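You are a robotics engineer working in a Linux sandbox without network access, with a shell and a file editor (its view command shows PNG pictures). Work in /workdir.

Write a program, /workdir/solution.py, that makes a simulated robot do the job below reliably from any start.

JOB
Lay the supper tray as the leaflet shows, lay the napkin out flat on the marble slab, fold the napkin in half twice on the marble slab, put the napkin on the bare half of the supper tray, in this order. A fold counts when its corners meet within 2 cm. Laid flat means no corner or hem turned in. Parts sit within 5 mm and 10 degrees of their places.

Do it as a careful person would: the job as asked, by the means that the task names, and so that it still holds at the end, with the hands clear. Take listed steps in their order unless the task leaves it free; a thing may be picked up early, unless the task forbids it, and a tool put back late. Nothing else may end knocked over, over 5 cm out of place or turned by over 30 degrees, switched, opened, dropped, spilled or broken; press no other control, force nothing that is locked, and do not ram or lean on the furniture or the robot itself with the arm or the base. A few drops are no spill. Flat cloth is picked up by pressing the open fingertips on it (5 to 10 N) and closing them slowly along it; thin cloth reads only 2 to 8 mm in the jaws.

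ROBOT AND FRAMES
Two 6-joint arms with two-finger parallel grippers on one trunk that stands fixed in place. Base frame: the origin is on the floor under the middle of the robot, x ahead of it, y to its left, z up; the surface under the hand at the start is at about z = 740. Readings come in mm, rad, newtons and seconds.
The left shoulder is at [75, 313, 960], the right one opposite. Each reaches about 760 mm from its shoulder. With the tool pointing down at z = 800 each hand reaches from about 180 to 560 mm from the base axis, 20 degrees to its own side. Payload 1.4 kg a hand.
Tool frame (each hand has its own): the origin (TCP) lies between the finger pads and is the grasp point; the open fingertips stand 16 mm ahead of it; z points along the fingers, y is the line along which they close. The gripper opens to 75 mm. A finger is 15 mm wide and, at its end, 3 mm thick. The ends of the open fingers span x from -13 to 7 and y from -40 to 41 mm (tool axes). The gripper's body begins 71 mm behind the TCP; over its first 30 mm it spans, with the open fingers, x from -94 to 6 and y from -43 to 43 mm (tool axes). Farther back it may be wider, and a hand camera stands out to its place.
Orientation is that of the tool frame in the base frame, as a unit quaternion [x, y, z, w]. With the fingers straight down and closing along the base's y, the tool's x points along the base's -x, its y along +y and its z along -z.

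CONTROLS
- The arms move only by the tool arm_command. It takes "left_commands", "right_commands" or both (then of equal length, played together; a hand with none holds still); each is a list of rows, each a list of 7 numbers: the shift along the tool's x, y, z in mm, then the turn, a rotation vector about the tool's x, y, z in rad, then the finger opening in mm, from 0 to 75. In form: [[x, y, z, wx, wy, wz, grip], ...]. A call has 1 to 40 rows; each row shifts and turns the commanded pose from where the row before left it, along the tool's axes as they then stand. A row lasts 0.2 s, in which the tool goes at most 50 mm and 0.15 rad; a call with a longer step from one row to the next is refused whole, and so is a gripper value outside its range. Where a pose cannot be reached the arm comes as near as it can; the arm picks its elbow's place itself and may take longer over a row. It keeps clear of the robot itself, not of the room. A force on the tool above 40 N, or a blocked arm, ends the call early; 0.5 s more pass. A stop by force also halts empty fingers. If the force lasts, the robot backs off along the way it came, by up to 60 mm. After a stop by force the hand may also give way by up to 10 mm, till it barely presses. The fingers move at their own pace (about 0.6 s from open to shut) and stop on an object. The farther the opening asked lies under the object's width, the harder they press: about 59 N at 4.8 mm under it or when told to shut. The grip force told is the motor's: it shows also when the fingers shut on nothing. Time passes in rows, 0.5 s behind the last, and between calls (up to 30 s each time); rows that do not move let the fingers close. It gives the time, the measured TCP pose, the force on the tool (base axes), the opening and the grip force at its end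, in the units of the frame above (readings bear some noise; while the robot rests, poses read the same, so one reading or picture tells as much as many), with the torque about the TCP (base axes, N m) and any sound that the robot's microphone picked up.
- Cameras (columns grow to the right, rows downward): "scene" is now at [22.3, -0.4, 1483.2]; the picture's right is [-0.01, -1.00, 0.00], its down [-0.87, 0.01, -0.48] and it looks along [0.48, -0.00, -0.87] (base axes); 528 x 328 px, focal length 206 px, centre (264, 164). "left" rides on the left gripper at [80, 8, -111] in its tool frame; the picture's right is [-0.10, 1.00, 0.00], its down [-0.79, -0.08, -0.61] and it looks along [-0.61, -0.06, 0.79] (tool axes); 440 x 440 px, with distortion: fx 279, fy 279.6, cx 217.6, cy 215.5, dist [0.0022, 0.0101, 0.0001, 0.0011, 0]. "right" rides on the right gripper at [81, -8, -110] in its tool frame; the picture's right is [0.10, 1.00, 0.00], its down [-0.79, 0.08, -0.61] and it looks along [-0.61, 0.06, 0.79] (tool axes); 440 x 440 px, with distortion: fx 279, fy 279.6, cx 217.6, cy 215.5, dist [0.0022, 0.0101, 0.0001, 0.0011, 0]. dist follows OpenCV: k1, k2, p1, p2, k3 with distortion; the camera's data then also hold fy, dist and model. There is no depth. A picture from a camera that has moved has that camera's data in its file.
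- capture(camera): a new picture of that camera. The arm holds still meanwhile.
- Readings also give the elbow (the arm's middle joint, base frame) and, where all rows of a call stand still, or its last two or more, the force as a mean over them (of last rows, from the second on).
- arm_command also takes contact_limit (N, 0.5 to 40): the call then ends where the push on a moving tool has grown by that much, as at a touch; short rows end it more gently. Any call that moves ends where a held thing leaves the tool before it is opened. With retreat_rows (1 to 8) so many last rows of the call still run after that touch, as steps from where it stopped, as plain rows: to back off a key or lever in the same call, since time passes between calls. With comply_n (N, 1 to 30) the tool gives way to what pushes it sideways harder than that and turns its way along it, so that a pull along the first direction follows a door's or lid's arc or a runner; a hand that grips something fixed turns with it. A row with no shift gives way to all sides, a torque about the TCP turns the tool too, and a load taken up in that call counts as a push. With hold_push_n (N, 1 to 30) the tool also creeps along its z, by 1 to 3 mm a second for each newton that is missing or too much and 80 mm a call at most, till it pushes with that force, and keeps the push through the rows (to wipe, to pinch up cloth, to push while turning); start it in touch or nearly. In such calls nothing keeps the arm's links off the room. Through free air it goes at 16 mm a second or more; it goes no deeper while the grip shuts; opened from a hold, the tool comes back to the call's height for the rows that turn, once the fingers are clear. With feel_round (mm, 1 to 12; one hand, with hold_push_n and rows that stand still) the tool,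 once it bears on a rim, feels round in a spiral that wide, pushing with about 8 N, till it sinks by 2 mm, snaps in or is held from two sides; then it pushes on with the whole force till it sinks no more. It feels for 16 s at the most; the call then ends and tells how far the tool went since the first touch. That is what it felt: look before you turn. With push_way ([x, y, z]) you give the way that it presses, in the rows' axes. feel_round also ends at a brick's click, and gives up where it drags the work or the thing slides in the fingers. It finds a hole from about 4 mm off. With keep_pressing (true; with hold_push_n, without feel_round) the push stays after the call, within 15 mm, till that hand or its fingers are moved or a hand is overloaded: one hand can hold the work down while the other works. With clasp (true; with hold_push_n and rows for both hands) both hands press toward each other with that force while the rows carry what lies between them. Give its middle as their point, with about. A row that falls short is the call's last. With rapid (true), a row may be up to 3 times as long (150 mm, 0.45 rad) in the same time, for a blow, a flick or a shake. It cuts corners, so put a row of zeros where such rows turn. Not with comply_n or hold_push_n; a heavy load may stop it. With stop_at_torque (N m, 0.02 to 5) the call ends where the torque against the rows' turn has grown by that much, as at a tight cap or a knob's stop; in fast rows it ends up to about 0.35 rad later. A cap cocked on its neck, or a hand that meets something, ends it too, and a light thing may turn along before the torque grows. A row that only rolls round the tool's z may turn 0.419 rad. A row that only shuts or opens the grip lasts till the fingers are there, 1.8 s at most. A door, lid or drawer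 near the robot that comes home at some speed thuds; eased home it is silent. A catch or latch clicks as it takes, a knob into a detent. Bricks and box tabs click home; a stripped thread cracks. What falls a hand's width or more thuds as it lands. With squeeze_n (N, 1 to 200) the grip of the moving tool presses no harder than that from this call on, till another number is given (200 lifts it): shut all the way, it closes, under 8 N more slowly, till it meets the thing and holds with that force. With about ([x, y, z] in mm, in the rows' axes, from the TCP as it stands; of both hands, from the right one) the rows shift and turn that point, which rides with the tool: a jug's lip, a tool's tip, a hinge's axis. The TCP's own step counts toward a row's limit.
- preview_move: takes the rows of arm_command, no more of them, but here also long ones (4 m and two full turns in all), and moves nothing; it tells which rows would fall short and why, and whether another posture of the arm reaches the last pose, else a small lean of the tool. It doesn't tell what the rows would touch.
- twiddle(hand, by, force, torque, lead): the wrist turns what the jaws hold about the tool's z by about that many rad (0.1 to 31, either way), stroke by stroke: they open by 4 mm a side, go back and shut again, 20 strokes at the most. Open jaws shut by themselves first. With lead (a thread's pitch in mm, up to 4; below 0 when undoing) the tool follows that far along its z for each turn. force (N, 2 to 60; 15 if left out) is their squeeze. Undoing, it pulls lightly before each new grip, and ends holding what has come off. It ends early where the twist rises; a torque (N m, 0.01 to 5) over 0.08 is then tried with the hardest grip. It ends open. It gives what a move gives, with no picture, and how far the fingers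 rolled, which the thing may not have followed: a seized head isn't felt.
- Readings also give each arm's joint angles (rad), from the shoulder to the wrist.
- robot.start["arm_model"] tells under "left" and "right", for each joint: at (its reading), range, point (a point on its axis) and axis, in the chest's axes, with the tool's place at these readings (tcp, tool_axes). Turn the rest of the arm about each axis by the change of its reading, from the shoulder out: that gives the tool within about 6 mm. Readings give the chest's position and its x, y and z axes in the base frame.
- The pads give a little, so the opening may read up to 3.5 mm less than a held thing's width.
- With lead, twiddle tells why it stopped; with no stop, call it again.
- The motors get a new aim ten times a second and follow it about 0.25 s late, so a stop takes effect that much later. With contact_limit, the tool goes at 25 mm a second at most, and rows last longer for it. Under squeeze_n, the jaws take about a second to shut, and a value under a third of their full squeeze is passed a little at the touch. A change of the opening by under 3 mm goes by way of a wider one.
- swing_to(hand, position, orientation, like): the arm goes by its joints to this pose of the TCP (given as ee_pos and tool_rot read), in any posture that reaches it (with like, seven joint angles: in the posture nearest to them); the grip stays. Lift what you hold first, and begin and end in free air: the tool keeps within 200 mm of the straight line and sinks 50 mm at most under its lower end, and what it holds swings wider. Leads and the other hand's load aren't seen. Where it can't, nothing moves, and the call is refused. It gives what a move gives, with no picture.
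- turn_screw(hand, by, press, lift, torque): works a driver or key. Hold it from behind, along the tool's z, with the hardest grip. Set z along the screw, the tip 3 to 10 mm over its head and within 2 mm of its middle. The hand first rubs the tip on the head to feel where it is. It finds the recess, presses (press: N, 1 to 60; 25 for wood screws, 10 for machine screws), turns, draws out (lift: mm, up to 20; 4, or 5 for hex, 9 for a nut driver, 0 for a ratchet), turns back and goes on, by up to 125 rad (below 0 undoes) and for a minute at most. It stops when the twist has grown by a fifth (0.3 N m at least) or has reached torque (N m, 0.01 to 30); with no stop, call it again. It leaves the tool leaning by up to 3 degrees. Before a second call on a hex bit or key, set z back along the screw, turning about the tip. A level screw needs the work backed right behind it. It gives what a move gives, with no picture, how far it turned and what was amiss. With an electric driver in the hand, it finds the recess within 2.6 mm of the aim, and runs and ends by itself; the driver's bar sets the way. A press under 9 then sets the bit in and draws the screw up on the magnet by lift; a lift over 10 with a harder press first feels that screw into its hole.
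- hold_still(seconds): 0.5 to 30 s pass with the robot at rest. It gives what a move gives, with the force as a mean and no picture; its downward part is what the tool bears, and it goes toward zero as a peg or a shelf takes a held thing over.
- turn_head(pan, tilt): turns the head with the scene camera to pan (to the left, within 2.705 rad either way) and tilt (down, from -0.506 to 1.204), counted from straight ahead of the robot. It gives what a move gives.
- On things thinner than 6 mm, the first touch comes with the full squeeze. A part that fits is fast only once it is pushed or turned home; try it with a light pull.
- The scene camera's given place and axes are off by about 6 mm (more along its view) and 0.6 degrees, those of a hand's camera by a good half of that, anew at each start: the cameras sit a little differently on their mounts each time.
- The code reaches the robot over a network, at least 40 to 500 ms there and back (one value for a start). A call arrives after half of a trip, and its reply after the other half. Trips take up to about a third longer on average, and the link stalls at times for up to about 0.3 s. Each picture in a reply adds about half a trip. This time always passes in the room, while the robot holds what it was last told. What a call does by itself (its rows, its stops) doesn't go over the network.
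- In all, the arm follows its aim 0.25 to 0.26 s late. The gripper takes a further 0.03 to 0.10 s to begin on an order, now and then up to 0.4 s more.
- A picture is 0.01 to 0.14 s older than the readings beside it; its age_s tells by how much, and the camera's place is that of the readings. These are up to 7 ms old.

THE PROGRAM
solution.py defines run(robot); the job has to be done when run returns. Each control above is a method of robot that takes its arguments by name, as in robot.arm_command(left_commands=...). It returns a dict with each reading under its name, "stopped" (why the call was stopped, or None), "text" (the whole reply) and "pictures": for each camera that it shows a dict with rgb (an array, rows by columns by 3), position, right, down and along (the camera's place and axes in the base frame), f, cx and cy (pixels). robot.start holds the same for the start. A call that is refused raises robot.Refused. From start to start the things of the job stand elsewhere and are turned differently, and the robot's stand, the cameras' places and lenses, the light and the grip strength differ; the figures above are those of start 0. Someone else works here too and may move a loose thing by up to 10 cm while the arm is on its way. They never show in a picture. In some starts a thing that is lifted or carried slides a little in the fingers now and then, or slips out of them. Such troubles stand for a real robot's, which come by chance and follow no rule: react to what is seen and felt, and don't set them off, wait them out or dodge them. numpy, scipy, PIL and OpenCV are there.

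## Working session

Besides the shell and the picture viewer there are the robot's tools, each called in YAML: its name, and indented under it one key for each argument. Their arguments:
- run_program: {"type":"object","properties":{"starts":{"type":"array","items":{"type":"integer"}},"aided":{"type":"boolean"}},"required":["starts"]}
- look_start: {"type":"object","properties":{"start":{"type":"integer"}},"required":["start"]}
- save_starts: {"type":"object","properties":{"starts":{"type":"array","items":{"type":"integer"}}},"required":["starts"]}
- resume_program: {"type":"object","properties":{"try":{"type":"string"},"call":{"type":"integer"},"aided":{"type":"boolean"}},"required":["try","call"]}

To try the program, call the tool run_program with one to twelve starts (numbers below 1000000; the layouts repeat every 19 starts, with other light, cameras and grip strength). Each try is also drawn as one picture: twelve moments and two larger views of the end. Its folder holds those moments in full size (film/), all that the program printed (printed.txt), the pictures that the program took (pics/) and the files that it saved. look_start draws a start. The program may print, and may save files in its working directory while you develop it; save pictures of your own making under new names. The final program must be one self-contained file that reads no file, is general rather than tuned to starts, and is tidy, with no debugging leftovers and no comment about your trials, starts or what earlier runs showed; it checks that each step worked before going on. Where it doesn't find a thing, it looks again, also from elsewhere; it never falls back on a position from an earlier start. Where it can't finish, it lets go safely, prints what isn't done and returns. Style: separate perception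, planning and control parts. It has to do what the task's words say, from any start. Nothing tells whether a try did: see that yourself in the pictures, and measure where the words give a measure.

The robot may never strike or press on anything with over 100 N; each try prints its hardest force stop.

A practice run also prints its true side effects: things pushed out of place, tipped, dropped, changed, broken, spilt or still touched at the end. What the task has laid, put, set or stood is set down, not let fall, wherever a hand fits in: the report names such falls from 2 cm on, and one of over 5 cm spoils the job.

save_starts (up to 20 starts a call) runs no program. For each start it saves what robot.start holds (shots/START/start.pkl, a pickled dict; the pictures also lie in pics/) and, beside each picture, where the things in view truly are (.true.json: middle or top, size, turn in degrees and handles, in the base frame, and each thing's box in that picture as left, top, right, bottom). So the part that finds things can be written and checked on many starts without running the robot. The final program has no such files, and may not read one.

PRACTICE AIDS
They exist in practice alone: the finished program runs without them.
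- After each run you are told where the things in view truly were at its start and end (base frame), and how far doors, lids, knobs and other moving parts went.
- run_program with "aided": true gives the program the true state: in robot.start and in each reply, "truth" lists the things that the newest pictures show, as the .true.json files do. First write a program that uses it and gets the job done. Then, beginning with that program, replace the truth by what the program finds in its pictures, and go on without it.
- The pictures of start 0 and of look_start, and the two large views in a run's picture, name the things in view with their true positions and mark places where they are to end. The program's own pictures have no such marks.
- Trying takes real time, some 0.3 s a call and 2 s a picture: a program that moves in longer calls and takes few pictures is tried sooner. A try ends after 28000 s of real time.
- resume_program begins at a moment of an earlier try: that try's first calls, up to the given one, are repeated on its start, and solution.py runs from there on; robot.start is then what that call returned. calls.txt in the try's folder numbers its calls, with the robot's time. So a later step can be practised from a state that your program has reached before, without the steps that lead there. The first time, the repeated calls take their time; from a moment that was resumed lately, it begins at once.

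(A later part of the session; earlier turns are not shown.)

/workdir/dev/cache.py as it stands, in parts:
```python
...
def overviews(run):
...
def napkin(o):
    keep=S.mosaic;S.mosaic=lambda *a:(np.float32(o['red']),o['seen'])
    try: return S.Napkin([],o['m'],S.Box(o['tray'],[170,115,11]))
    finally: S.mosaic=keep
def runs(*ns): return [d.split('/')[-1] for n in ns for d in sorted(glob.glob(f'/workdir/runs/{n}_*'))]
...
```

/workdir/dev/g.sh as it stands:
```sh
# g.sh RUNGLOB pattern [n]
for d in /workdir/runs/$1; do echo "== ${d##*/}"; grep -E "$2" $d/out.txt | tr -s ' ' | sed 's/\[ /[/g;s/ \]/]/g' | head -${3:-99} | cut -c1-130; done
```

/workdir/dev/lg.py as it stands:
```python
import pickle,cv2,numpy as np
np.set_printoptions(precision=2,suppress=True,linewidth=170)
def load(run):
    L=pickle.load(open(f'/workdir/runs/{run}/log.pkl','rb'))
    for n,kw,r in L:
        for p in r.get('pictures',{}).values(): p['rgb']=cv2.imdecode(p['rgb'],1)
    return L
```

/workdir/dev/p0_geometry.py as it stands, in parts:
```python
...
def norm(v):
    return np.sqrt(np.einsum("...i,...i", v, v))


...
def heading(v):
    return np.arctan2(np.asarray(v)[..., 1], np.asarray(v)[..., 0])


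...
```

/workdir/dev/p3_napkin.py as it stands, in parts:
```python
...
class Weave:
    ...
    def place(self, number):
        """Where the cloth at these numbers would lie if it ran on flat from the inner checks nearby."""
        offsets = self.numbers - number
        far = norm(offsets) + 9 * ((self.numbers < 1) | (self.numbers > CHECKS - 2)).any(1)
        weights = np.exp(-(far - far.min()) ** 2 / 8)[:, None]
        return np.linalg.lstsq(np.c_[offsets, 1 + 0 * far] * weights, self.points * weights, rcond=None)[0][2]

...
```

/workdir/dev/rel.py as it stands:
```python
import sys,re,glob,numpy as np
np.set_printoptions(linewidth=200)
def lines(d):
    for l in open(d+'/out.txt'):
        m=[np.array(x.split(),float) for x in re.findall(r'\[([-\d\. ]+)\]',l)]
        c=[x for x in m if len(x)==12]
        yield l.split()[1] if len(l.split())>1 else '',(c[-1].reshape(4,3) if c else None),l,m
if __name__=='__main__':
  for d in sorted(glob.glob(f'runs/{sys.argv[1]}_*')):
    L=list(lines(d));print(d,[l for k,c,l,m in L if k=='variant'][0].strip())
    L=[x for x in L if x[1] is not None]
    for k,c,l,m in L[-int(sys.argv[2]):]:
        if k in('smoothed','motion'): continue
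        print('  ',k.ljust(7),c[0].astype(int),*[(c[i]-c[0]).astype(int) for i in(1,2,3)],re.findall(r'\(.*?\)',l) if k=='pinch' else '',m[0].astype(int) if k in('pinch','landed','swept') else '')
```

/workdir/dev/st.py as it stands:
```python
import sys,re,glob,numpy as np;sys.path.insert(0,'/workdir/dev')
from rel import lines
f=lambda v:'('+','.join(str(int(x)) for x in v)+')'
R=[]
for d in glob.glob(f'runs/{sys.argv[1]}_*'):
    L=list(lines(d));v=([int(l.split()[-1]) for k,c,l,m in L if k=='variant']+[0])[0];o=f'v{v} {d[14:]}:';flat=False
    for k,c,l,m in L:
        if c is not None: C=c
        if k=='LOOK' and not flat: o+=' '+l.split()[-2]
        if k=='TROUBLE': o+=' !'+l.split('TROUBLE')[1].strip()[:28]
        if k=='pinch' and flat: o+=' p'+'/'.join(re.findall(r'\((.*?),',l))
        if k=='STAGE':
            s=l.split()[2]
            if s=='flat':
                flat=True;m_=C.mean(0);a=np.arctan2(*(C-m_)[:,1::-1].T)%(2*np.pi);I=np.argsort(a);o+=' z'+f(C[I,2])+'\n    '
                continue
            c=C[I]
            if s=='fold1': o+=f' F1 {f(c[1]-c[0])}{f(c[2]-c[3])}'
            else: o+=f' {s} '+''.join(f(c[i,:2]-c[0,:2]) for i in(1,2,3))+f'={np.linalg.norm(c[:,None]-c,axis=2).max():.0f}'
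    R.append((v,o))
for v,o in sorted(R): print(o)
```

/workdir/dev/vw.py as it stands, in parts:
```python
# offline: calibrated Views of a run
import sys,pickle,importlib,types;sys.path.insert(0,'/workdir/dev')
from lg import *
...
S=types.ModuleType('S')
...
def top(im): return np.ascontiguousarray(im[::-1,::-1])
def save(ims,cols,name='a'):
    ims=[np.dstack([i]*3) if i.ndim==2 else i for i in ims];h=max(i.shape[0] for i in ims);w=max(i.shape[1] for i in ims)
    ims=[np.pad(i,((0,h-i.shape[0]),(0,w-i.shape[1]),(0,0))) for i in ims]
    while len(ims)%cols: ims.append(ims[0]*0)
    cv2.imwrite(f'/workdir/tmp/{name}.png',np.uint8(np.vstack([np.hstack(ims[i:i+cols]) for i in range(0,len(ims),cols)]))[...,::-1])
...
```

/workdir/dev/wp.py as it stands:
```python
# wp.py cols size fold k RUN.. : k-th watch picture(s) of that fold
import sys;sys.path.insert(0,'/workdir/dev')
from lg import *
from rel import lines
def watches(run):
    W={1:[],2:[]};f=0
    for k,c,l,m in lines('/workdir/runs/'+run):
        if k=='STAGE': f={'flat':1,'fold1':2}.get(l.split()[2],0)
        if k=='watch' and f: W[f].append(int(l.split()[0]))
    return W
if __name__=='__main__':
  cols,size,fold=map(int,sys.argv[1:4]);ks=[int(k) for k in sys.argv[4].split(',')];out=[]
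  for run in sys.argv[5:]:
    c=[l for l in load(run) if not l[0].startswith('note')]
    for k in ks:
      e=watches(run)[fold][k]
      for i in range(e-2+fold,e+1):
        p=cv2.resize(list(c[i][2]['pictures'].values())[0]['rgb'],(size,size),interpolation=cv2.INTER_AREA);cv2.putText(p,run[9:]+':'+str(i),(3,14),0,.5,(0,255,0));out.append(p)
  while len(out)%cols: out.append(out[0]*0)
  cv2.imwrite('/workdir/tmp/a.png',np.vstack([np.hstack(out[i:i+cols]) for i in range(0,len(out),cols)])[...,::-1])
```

```bash
cd /workdir; free -m; cat /sys/fs/cgroup/memory.max /sys/fs/cgroup/memory.peak /sys/fs/cgroup/memory.events 2>/dev/null | tr '\n' ' '; tail -3 runs/036_start116/printed.txt; tail -2 runs/036_start116/out.txt | cut -c1-150; python3 dev/st.py 036; sh dev/g.sh '036_start140' 'LOOK|STEP|TROU'
```

```text
               total        used        free      shared  buff/cache   available
Mem:            3984         412        2972          13         835        3572
Swap:              0           0           0
108 STAGE flat
116 pinch [(1.5, 92, 0), (1.5, 92, 0)] [266 420  12 274 155  15] [535 430  10 269 429  27 279 147  16 542 154  17] 0.93 769.0
v0 117: 0.32 0.4 0.95 !the fingers closed on nothin 0.94 0.96 z(1,16,8,14)
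     p1.6/1.6 F1 (-5,10,0)(8,8,-13) F1 (-6,8,0)(10,10,-11) p2.5 fold2 (-6,7)(0,28)(-32,-56)=91 ironed (-7,6)(2,27)(-37,-62)=97 p2.8 tray (-5,6)(10,24)(-45,-57)=98
v1 128: 0.32 0.42 0.86 0.95 z(8,16,1,12)
     p1.7/1.7 F1 (-8,6,-1)(-5,1,3) F1 (-14,2,-1)(-4,0,3) p2.6 fold2 (-14,2)(-21,29)(-10,9)=36 ironed (-15,2)(-20,31)(-8,12)=37 p3.5 tray (-16,-4)(-28,20)(-10,-2)=35
v2 116: 0.32 0.38 0.94 0.97 z(10,15,1,17)
     p1.5/1.5
v3 124: 0.32 0.45 0.87 0.91 0.93 z(7,15,8,15)
     p1.8/1.8 F1 (-19,15,3)(2,7,4) F1 (-18,14,2)(6,5,2) p8.0 fold2 (-19,13)(8,12)(1,-1)=27 ironed (-21,10)(4,12)(10,5)=31 p2.8 tray (-23,3)(2,3)(4,-1)=27
v4 122: 0.32 0.41 0.9 0.95 0.95 z(11,24,6,19)
     p1.4/1.7 F1 (-27,4,3)(8,-8,4) F1 (-28,1,-4)(18,-6,3) p3.9 fold2 (-28,-1)(6,12)(-6,3)=41 ironed (-30,-3)(6,15)(-8,3)=40 p2.0 tray (-30,-6)(2,15)(-4,-4)=38
v5 135: 0.32 0.39 0.95 0.97 0.97 z(1,14,1,14)
     p1.6/1.9 F1 (-1,4,2)(-17,13,21) F1 (-2,3,1)(-12,21,21) p3.4 fold2 (-2,3)(7,4)(-38,-73)=90 ironed (-1,3)(8,6)(-34,-69)=87 p2.5 tray (-2,1)(8,-2)(-46,-71)=89
v6 143: 0.32 0.4 0.9 0.97 0.97 z(13,16,2,15)
     p1.9/1.9 F1 (-8,4,1)(4,0,3) F1 (-9,2,0)(0,3,-1) p3.0 fold2 (-8,1)(5,-1)(2,-4)=13 ironed (-7,1)(5,-1)(4,-1)=12 p2.2 tray (-7,2)(4,-4)(5,-3)=13
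v7 136: 0.32 0.42 0.87 0.96 z(16,16,8,21)
     p1.7/1.7 F1 (0,6,1)(-7,0,6) F1 (-1,6,1)(5,3,2) p2.9 fold2 (-1,5)(-12,15)(-21,11)=29 ironed (0,5)(-10,18)(-13,16)=23 p2.3 tray (-1,3)(-12,14)(-11,12)=21
v8 121: 0.32 0.42 0.82 0.96 z(1,15,1,19)
     p1.6/1.8 F1 (-3,5,1)(-12,-4,11) F1 (-2,4,1)(8,7,4) p2.7 fold2 (-2,3)(-20,26)(-23,14)=33 ironed (-2,3)(-18,26)(-18,17)=32 p2.3 tray (-2,4)(-17,24)(-14,16)=29
v9 141: 0.32 0.41 0.86 0.96 0.97 z(3,16,1,17)
     p1.9/1.6 F1 (-9,11,-1)(-8,5,-1) F1 (-14,8,0)(-4,5,1) p2.8 fold2 (-14,4)(-13,18)(-6,4)=23 ironed (-14,5)(-12,19)(-3,7)=22 p1.6 tray (-14,4)(-9,18)(2,3)=20
v10 147: 0.32 0.43 0.9 0.97 0.97 z(9,13,4,10)
     !the fingers closed on nothin !the fingers closed on nothin p1.4/1.7 F1 (-19,8,-6)(-8,2,7) F1 (-21,4,-3)(-4,-1,4) p8.8 fold2 (-21,3)(-9,0)(-11,-12)=24 ironed (-21,3)(-9,2)(-5,-5)=22 p2.4 tray (-23,0)(-13,-8)(-8,-13)=24
v11 140: 0.32 0.44 !the napkin slipped, or a han 0.31 0.29 0.32 0.26 0.25 0.25 0.25 0.24 0.24 0.24 0.25 0.24
== 036_start140
42 LOOK 0.31 [216 63 211 210] 9 [353 341 1 363 216 1 297 161 1 220 309 1] 0.32 800.0
42 STEP draw_out
54 LOOK 0.42 [205 136 236 214] 52 [481 396 1 452 268 1 340 177 11 310 352 9] 0.44 786.0
54 STEP spread
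64 TROUBLE the napkin slipped, or a hand was stopped ['stopped in row 9 (right hand): the held thing left the tool; the commanded 
77 LOOK 0.3 [194 42 269 212] 7 [505 343 1 403 329 1 385 231 1 269 389 10] 0.31 788.0
77 STEP draw_out
89 LOOK 0.28 [192 75 208 193] 1 [518 406 1 436 369 1 442 272 1 293 386 10] 0.29 785.0
89 STEP draw_out
100 LOOK 0.3 [253 2 235 246] 1 [575 384 1 449 377 1 445 274 1 362 448 8] 0.32 787.0
100 STEP draw_out
112 LOOK 0.25 [155 68 180 243] 6 [496 388 19 457 387 1 456 275 1 362 446 6] 0.26 792.0
112 STEP draw_out
122 LOOK 0.24 [158 48 189 253] 5 [473 378 9 457 400 0 449 277 1 356 445 6] 0.25 787.0
122 STEP draw_out
134 LOOK 0.24 [144 40 216 250] 7 [488 365 3 472 401 0 447 277 1 355 444 6] 0.25 790.0
134 STEP draw_out
145 LOOK 0.23 [142 47 208 245] 6 [482 359 2 473 402 7 450 279 1 355 444 7] 0.25 786.0
145 STEP draw_out
157 LOOK 0.22 [138 59 193 232] 2 [489 359 5 474 396 15 464 287 1 353 442 6] 0.24 795.0
157 STEP draw_out
167 LOOK 0.23 [136 60 202 231] 1 [499 368 5 485 402 8 482 289 1 354 437 6] 0.24 792.0
167 STEP draw_out
179 LOOK 0.23 [133 65 200 233] 6 [500 373 5 486 406 5 486 287 1 354 430 6] 0.24 797.0
179 STEP draw_out
191 LOOK 0.24 [134 58 213 238] 2 [500 378 2 482 408 6 489 287 1 352 424 6] 0.25 785.0
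191 STEP draw_out
203 LOOK 0.23 [124 85 181 228] 2 [495 394 2 466 385 1 486 284 2 354 424 7] 0.24 787.0
203 STEP draw_out
```

```bash
cd /workdir; cat > dev/sv.py <<'EOF'
# sv.py NNN stage[:k] half_x half_y zoom cols [starts] : overviews at a stage with true corners
from cache import *
n,st=sys.argv[1:3];hx,hy=map(int,sys.argv[3:5]);z=float(sys.argv[5]);ims=[]
for r in runs(n):
    if sys.argv[7:] and r[9:] not in sys.argv[7:]: continue
    if not os.path.exists(f'/workdir/runs/{r}/log.pkl'): continue
    A=overviews(r);fl=[o for o in A if o['stage']=='flat']
    if not fl: continue
    C=fl[0]['C'];I=np.argsort(S.heading(C-C.mean(0))%(2*np.pi));N=napkin(fl[0]);W=np.array([N.weave.place(c) for c in N.weave.corners])
    off=((W[2]-C[I[0]])+(W[0]-C[I[2]]))/2;off[2]=0
    for s in st.split(','):
        O=[o for o in A if o['stage']==s.split(':')[0]]
        if not O: continue
        o=O[int((s+':0').split(':')[1])];im=cv2.imdecode(o['rgb'],1);im=cv2.resize(top(im[260-hx:260+hx,260-hy:260+hy]),None,fx=z,fy=z,interpolation=cv2.INTER_CUBIC)
        for nm,c,col in zip('ABCD',o['C'][I],[(0,0,255),(0,160,0),(0,0,0),(255,0,255)]):
            c=c+off;e=o['eye'][0];c=e+(c-e)*(o['m'][2]+3-e[2])/(c[2]-e[2]);p=tuple(np.int32((np.array([hx,hy])-(c-o['m'])[:2])[::-1]*z).tolist());cv2.circle(im,p,2,col,-1);cv2.putText(im,nm,(p[0]+2,p[1]-2),0,.35,col)
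        cv2.putText(im,r[9:],(3,im.shape[0]-4),0,.5,(0,0,255));ims.append(im)
save(ims,int(sys.argv[6]))
EOF
cd dev; python3 sv.py 036 fold1:1 100 175 1.3 3
```

```text
(no output)
```

View /workdir/tmp/a.png

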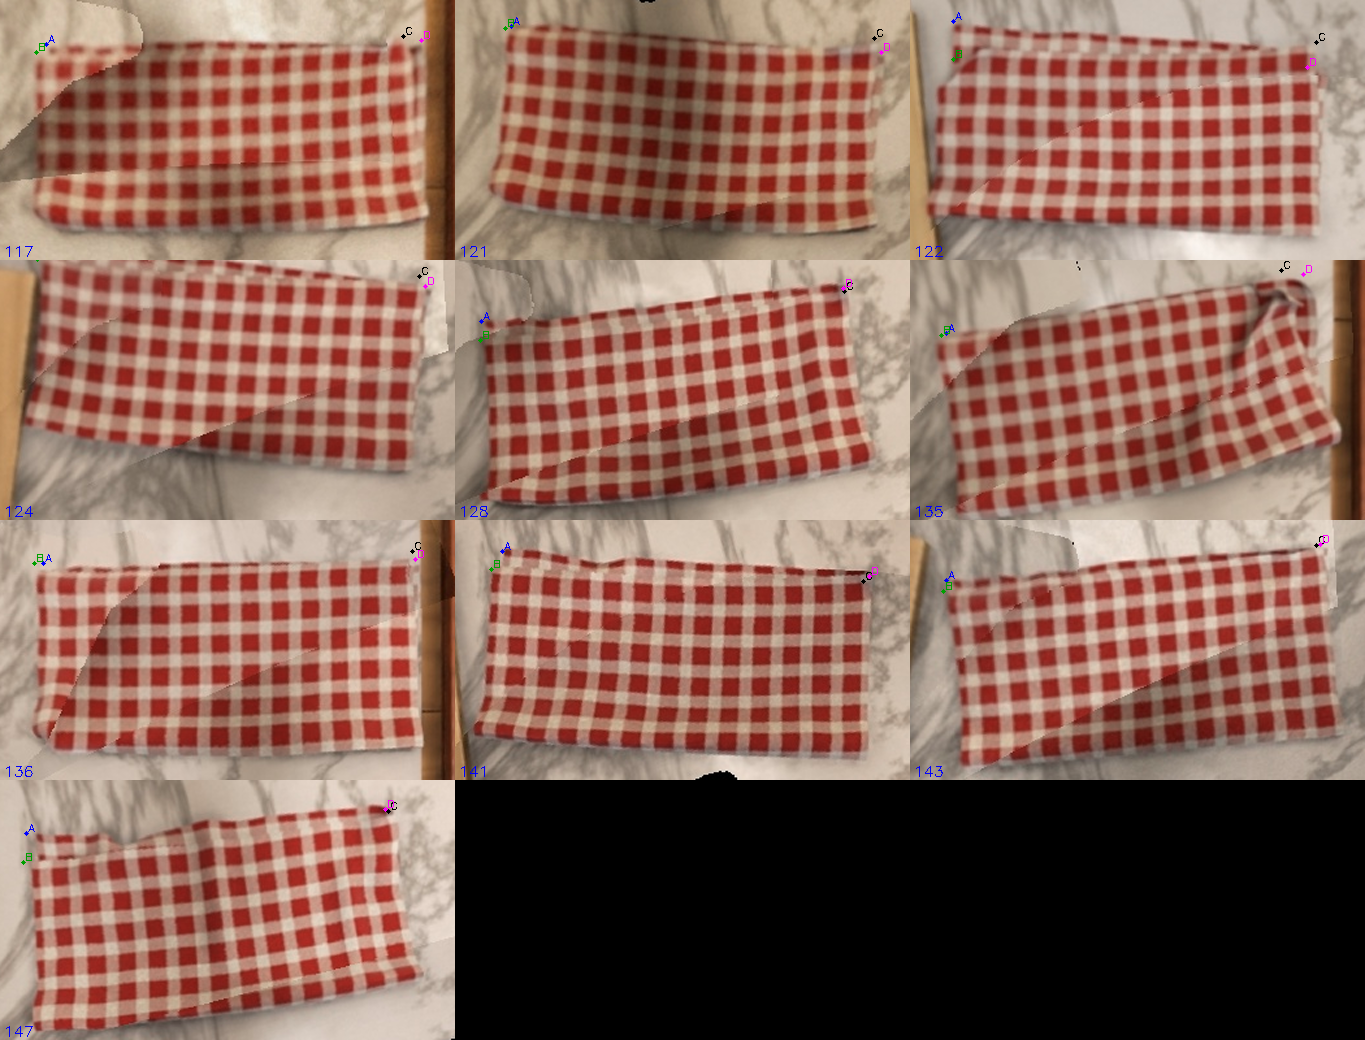

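```bash
cd /workdir; cat > dev/f1.py <<'EOF'
# f1.py NNN fold : corners and tips relative to the target corner, along the fold
import sys,glob,re,numpy as np;sys.path.insert(0,'/workdir/dev')
from rel import lines
f=lambda v:'('+','.join(str(int(round(x))) for x in v)+')'
fold=int(sys.argv[2]);R=[]
for d in glob.glob(f'runs/{sys.argv[1]}_*'):
    L=list(lines(d));v=([int(l.split()[-1]) for k,c,l,m in L if k=='variant']+[0])[0];I=None;E=[]
    for k,c,l,m in L:
        if c is not None: C=c
        if k=='STAGE' and 'flat' in l: I=np.argsort(np.arctan2(*(C-C.mean(0))[:,1::-1].T)%(2*np.pi))
        if I is None: continue
        if k=='pinch': E.append([])
        if E and k in('pinch','watch','landed','opened','risen','smoothed'): E[-1].append((k,C[I],m,l))
    E=[e for e in E if len(e[0][2][0])==9-3*fold and any(x[0]=='landed' for x in e)]
    for e in E:
      c=[x for x in e if x[0]=='landed'][0][1]
      y=c[0]-c[3] if fold==1 else e[0][1][0]-e[0][1][3];y=y*[1,1,0]/np.linalg.norm(y[:2]);M=np.array([[y[1],-y[0],0],y,[0,0,1]]).T
      for h,(t,b) in enumerate([(1,0),(2,3)] if fold==1 else [(3,0)]):
        o=f'v{v} {d[14:]}'+'LR'[h]+' '+re.findall(r'\((.*?)\)',e[0][3])[h].replace(' ','')
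        for k,c,m,l in e:
            if k=='pinch': o+=' p'+f((c[t]-m[0][3*h:3*h+3])@M)
            if k=='watch': o+=' w'+f(m[0][2*h:2*h+2])
            if k=='landed': o+=' tip'+f((m[0][3*h:3*h+3]-c[b])@M);b0=c[b]
            if k in('landed','opened','risen','smoothed'): o+=' '+k[0]+f((c[t]-c[b])@M)+(f((c[2]-c[b])@M) if fold==2 and k!='opened' else '')
            if k=='risen': o+='b'+f(((c[b]-b0)@M)[:2])
        R.append((h,v,o))
for r in sorted(R): print(r[2])
EOF
python3 dev/f1.py 036 1; python3 dev/f1.py 036 2
```

```text
v0 117L 1.6,89,-4 p(2,12,14) w(0,5) w(0,5) w(1,5) tip(-28,-2,16) l(-26,8,29) o(-5,10,0) r(-5,10,0)b(0,0) s(-6,8,0)
v1 128L 1.7,91,0 p(4,6,16) w(1,-2) w(3,-1) w(3,2) tip(-31,6,10) l(-27,9,25) o(-8,6,-1) r(-8,6,-1)b(1,2) s(-14,3,-1)
v3 124L 1.8,93,0 p(-1,12,18) w(-1,-2) w(-3,3) w(-2,3) tip(-38,1,6) l(-39,13,22) o(-19,15,3) r(-19,15,3)b(0,0) s(-18,14,2)
v4 122L 1.4,-86,0 p(-2,6,0) w(-5,2) w(-1,-1) w(1,3) tip(-39,0,5) l(-48,1,4) o(-27,1,3) r(-27,1,3)b(0,1) s(-28,-2,-4)
v5 135L 1.6,100,0 p(2,3,13) w(-2,17) w(0,-1) w(1,1) tip(-31,6,13) l(-28,5,25) o(0,4,2) r(0,4,2)b(1,0) s(-2,3,1)
v6 143L 1.9,94,-10 p(0,11,15) w(1,-1) w(2,0) w(4,-8) tip(-31,-5,8) l(-32,6,22) o(-8,4,1) r(-8,4,1)b(2,-2) s(-9,3,0)
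v7 136L 1.7,90,0 p(1,10,17) w(0,-2) w(0,0) w(1,-2) tip(-26,4,-1) l(-25,13,16) o(0,6,1) r(0,6,1)b(3,5) s(-1,6,1)
v8 121L 1.6,84,0 p(2,12,16) w(2,-1) w(2,-1) w(2,-2) tip(-28,-6,16) l(-26,5,30) o(-3,5,1) r(-3,5,1)b(0,0) s(-2,4,1)
v9 141L 1.9,-86,0 p(1,7,16) w(-4,1) w(0,-4) w(2,-2) tip(-30,2,13) l(-31,10,27) o(-10,11,-1) r(-10,11,-1)b(1,0) s(-14,7,0)
v10 147L 1.4,93,0 p(4,4,17) w(3,-1) w(1,-1) w(-1,1) tip(-41,6,6) l(-37,8,22) o(-19,8,-6) r(-19,8,-6)b(0,1) s(-21,5,-3)
v0 117R 1.6,87,5 p(2,-15,13) w(-2,0) w(3,1) w(3,5) tip(-34,10,5) l(-34,-7,14) o(0,8,12) r(8,8,-13)b(0,-2) s(10,10,-11)
v1 128R 1.7,93,5 p(3,-14,2) w(-4,-11) w(-2,-8) w(-1,-4) tip(-28,20,8) l(-24,8,7) o(-5,1,3) r(-5,1,3)b(2,0) s(-4,0,3)
v3 124R 1.8,94,4 p(2,-15,12) w(-4,2) w(-1,0) w(-2,0) tip(-27,14,4) l(-27,-1,15) o(1,7,3) r(2,7,4)b(1,0) s(6,5,2)
v4 122R 1.7,94,10 p(5,-15,1) w(-7,2) w(-4,-7) w(-8,-5) tip(-15,4,-2) l(-11,-9,-2) o(9,-7,4) r(9,-7,4)b(2,-1) s(19,-4,3)
v5 135R 1.9,92,0 p(3,-15,12) w(-5,12) w(-1,-5) w(-2,-6) tip(-33,14,1) l(-32,-2,10) o(-26,22,20) r(-15,15,21)b(0,-1) s(-9,22,21)
v6 143R 1.9,94,0 p(2,-11,7) w(-1,-5) w(1,-4) w(2,-4) tip(-28,10,1) l(-27,-1,7) o(4,0,3) r(4,0,3)b(0,-4) s(0,3,-1)
v7 136R 1.7,88,5 p(-1,-14,1) w(-2,-7) w(2,-4) w(1,8) tip(-24,14,-3) l(-24,1,-5) o(-7,0,6) r(-7,0,6)b(6,0) s(5,3,2)
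v8 121R 1.8,86,5 p(-5,-20,1) w(-9,-7) w(-5,-6) w(-5,2) tip(-32,9,-3) l(-37,-10,-8) o(-12,-5,11) r(-12,-5,11)b(-1,-1) s(7,8,4)
v9 141R 1.6,92,10 p(4,-12,2) w(-2,3) w(-3,-9) w(-2,-5) tip(-30,19,-2) l(-27,8,-2) o(-8,5,-1) r(-8,5,-1)b(1,2) s(-4,5,1)
v10 147R 1.7,93,4 p(2,-14,4) w(-2,-12) w(-1,-9) w(0,-11) tip(-32,18,3) l(-30,4,6) o(-8,2,7) r(-8,2,7)b(0,0) s(-4,-1,4)
v0 117L 2.5,33,-4 p(49,-9,-9) w(-3,23) w(0,-1) w(0,2) tip(-71,-31,17) l(-25,-61,28)(-9,-50,19) o(-29,-57,26) r(-29,-57,26)(-1,28,9)b(0,0) s(-34,-64,11)(1,27,7)
v0 117L 2.8,-36,0 p(33,72,0) tip(-50,-140,13) l(-8,-73,10)(-5,24,10)
v1 128L 2.6,10,0 p(55,-28,-5) w(0,-3) w(-1,0) w(-2,2) tip(-81,-27,12) l(-31,-64,20)(-25,-27,47) o(-17,-57,11) r(-10,9,5)(-20,30,-2)b(0,0) s(-8,12,0)(-19,31,-1)
v1 128L 3.5,-35,0 p(-159,-34,-6) tip(157,60,7) l(9,-3,-1)(13,-32,11)
v3 124L 2.8,-54,0 p(0,-164,-12) tip(-39,152,15) l(-3,-8,0)(2,-5,2)
v3 124L 8.0,-5,0 p(61,-19,13) w(3,-2) w(1,-3) w(0,-3) tip(-70,-25,14) l(-3,-21,34)(3,-23,43) o(1,-1,2) r(1,-1,2)(6,13,0)b(0,0) s(9,7,0)(2,13,0)
v4 122L 2.0,-47,0 p(-117,102,-8) tip(116,-109,9) l(6,-3,2)(-14,1,0)
v4 122L 3.9,-1,0 p(61,-16,16) w(-1,-8) w(-1,-5) w(1,-5) tip(-72,-22,9) l(-9,-22,30)(1,-24,37) o(-6,2,9) r(-6,2,9)(5,13,14)b(0,0) s(-8,2,1)(4,16,0)
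v5 135L 2.5,-36,0 p(46,64,6) tip(-70,-142,12) l(-13,-83,16)(8,2,1)
v5 135L 3.4,10,0 p(49,-26,3) w(0,-1) w(0,0) w(1,-1) tip(-78,-28,17) l(-33,-65,23)(5,-34,39) o(-40,-71,15) r(-40,-72,15)(7,4,5)b(0,0) s(-36,-68,16)(8,6,0)
v6 143L 2.2,-40,0 p(152,-52,-9) tip(-148,62,12) l(-1,-5,0)(-2,-4,0)
v6 143L 3.0,5,0 p(64,-22,18) w(0,-1) w(1,-3) w(1,-2) tip(-71,-33,16) l(-7,-40,43)(2,-37,37) o(2,-4,3) r(2,-4,3)(5,-1,2)b(0,0) s(4,-1,1)(5,-1,0)
v7 136L 2.3,-42,0 p(-160,-29,0) tip(163,2,13) l(1,-17,12)(1,-20,9)
v7 136L 2.9,9,-14 p(54,-11,12) w(0,-3) w(1,-3) w(2,-1) tip(-80,-31,16) l(-24,-42,32)(-16,-38,36) o(-22,10,16) r(-22,10,16)(-13,14,14)b(0,0) s(-14,15,11)(-11,17,10)
v8 121L 2.3,-45,0 p(-155,-11,-10) tip(160,-21,12) l(0,-22,3)(-2,-29,0)
v8 121L 2.7,-5,0 p(47,-25,6) w(-1,2) w(-1,4) w(0,5) tip(-76,-31,17) l(-22,-48,28)(-6,-29,31) o(-25,10,18) r(-25,10,18)(-24,23,0)b(0,0) s(-20,14,3)(-22,23,0)
v9 141L 1.6,-46,0 p(-165,-28,-9) tip(161,3,9) l(-3,-2,0)(-2,-20,0)
v9 141L 2.8,-1,0 p(60,-33,6) w(-2,-6) w(-1,-5) w(-1,-4) tip(-73,-27,15) l(-6,-46,30)(-8,-38,29) o(-6,3,8) r(-6,3,8)(-15,16,4)b(0,0) s(-4,7,0)(-14,17,0)
v10 147L 2.4,-38,0 p(30,152,3) tip(-12,-170,7) l(1,-15,12)(-6,-14,6)
v10 147L 8.8,12,0 p(52,-14,13) w(1,-2) w(-1,2) w(0,3) tip(-70,-26,13) l(-15,-28,35)(-15,-12,44) o(-11,-12,16) r(-11,-12,16)(-9,0,13)b(0,2) s(-5,-5,13)(-9,2,9)
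```

```bash
cd /workdir/dev; python3 sv.py 036 fold2 100 105 1.3 5; cp ../tmp/a.png ../tmp/b.png; python3 wp.py 5 272 2 1 036_start{117,121,122,124,128,135,136,141,143,147}; cd ..; python3 -c "
import cv2,numpy as np
a=cv2.imread('tmp/a.png');b=cv2.imread('tmp/b.png');cv2.imwrite('tmp/a.png',np.vstack([b[:,:1360],a]))"
```

```text
(no output)
```

View /workdir/tmp/a.png

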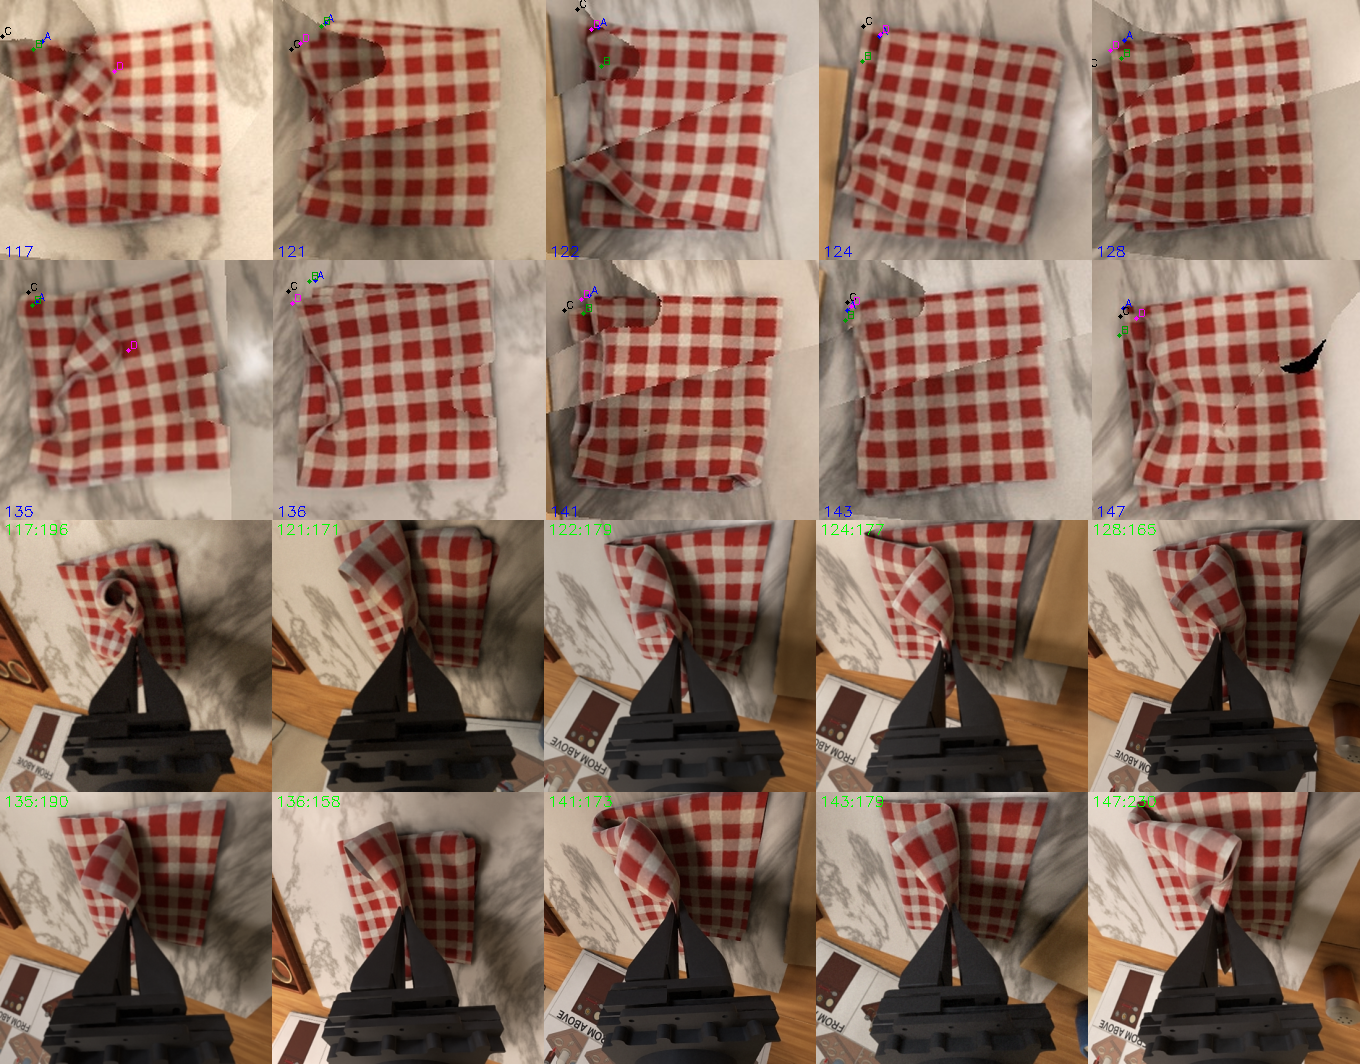

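```bash
cd /workdir; sed -i "s/E=\[e for e in E if len(e\[0\]\[2\]\[0\])==9-3\*fold and any(x\[0\]=='landed' for x in e)\]/E=[e for e in E if len(e[0][2][0])==9-3*fold and any(x[0]=='opened' for x in e)]/" dev/f1.py
cat > tmp/q.py <<'EOF'
import sys,glob,re,numpy as np;sys.path.insert(0,'/workdir/dev')
from rel import lines
f=lambda v:'('+','.join(str(int(round(x))) for x in v)+')'
for d in sorted(glob.glob(f'runs/036_*')):
    L=list(lines(d));I=None
    for j,(k,c,l,m) in enumerate(L):
        if k=='STAGE' and 'flat' in l: I=np.argsort(np.arctan2(*(C-C.mean(0))[:,1::-1].T)%(2*np.pi))
        if I is not None and k=='pinch' and len(m[0])==3 and L[j+1][0]=='watch':
            b=C[I];y=(b[0]-b[3])*[1,1,0];y/=np.linalg.norm(y);M=np.array([[y[1],-y[0],0],y,[0,0,1]]).T
            print(d[14:],re.findall(r'\((.*?)\)',l)[0],'before-tip',*[f((p-m[0])@M) for p in b],'moved',*[f(((c[I]-b)@M)[i,:2]) for i in(0,1)],'apex',*[f(((L[j+1][1][I]-b)@M)[i,:2]) for i in(0,1)],'CD',*[f((L[j+1][1][I][i]-L[j+1][3][1])@M) for i in(2,3)])
        if c is not None: C=c
EOF
python3 tmp/q.py; cd dev; python3 wp.py 5 272 2 0 036_start{117,121,122,124,128,135,136,141,143,147}
```

```text
117 2.5, 33, -4 before-tip (61,264,-11) (55,272,-11) (71,-12,-11) (61,-22,0) moved (-4,-9) (-5,-10) apex (-4,-12) (-5,-13) CD (60,-16,-12) (42,-29,-16)
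121 2.7, -5, 0 before-tip (62,252,-10) (60,256,-9) (70,-25,4) (62,-32,0) moved (-1,-1) (-1,-2) apex (-1,-1) (-1,-2) CD (70,-12,21) (45,-28,9)
122 3.9, -1, 0 before-tip (65,251,-1) (37,249,-5) (84,-25,0) (65,-21,-3) moved (-5,-11) (-5,-12) apex (-5,-11) (-5,-12) CD (74,-15,18) (64,-10,15)
124 8.0, -5, 0 before-tip (73,257,-7) (53,268,-5) (78,-21,1) (73,-27,-1) moved (-3,-7) (-4,-8) apex (-3,-7) (-4,-8) CD (73,-13,20) (62,-16,17)
128 2.6, 10, 0 before-tip (69,249,-6) (55,252,-7) (65,-28,5) (69,-28,2) moved (-2,1) (-2,1) apex (-2,1) (-2,1) CD (59,-18,33) (51,-37,-7)
135 3.4, 10, 0 before-tip (75,246,-9) (73,249,-8) (66,-7,25) (75,-29,4) moved (0,0) (0,-1) apex (0,0) (0,-1) CD (79,-31,-2) (43,-35,-15)
136 2.9, 9, -14 before-tip (73,252,-10) (72,258,-9) (78,-31,-5) (73,-34,-7) moved (-1,-3) (-1,-4) apex (-1,-3) (-1,-4) CD (65,-19,11) (57,-20,4)
141 2.8, -1, 0 before-tip (73,243,-7) (59,250,-7) (69,-34,6) (73,-38,5) moved (-3,-2) (-2,-5) apex (-3,-2) (-2,-5) CD (67,-19,6) (66,-30,0)
143 3.0, 5, 0 before-tip (78,253,-8) (70,256,-8) (79,-31,-6) (78,-34,-5) moved (-1,-4) (-1,-6) apex (-1,-4) (-1,-6) CD (75,-14,12) (67,-19,15)
147 8.8, 12, 0 before-tip (73,238,-5) (52,243,-8) (69,-36,4) (73,-35,0) moved (-1,4) (-1,4) apex (-1,4) (-1,4) CD (59,-6,33) (56,-19,11)
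```

View /workdir/tmp/a.png

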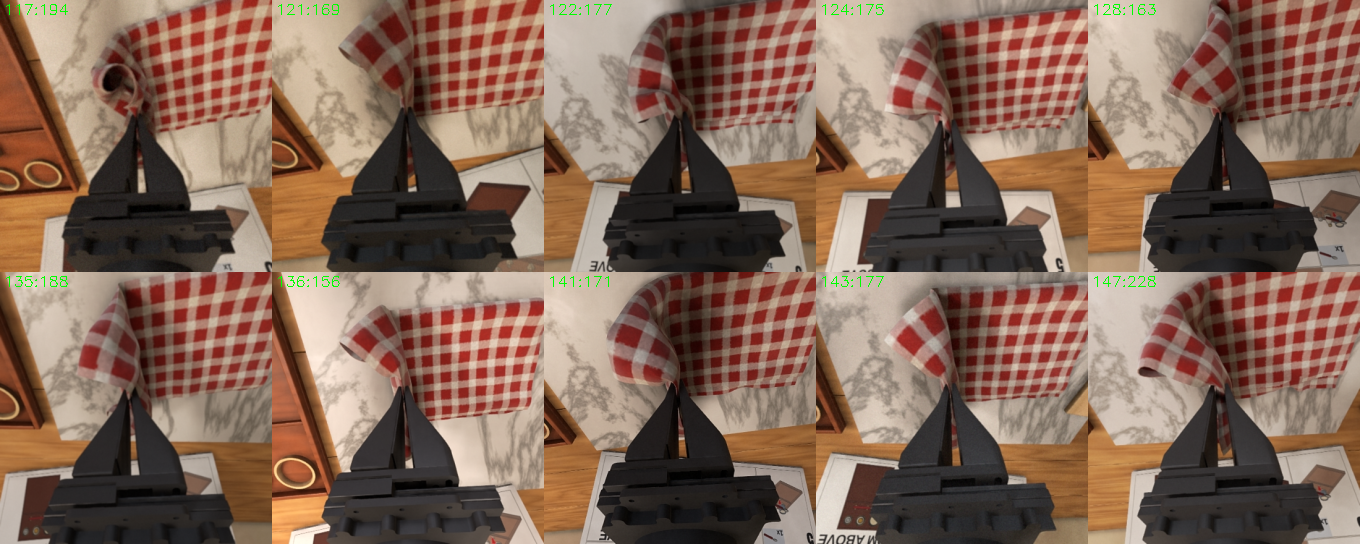

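```bash
cd /workdir/dev; python3 sv.py 036 ironed 100 105 1.62 4 121 128 136 143; cp ../tmp/a.png ../tmp/b.png; python3 wp.py 4 340 2 2 036_start{121,128,136,143}; cd ..; python3 -c "
import cv2,numpy as np
a=cv2.imread('tmp/a.png');b=cv2.imread('tmp/b.png');cv2.imwrite('tmp/a.png',np.vstack([a,b[:,:1360]]))"
```

```text
(no output)
```

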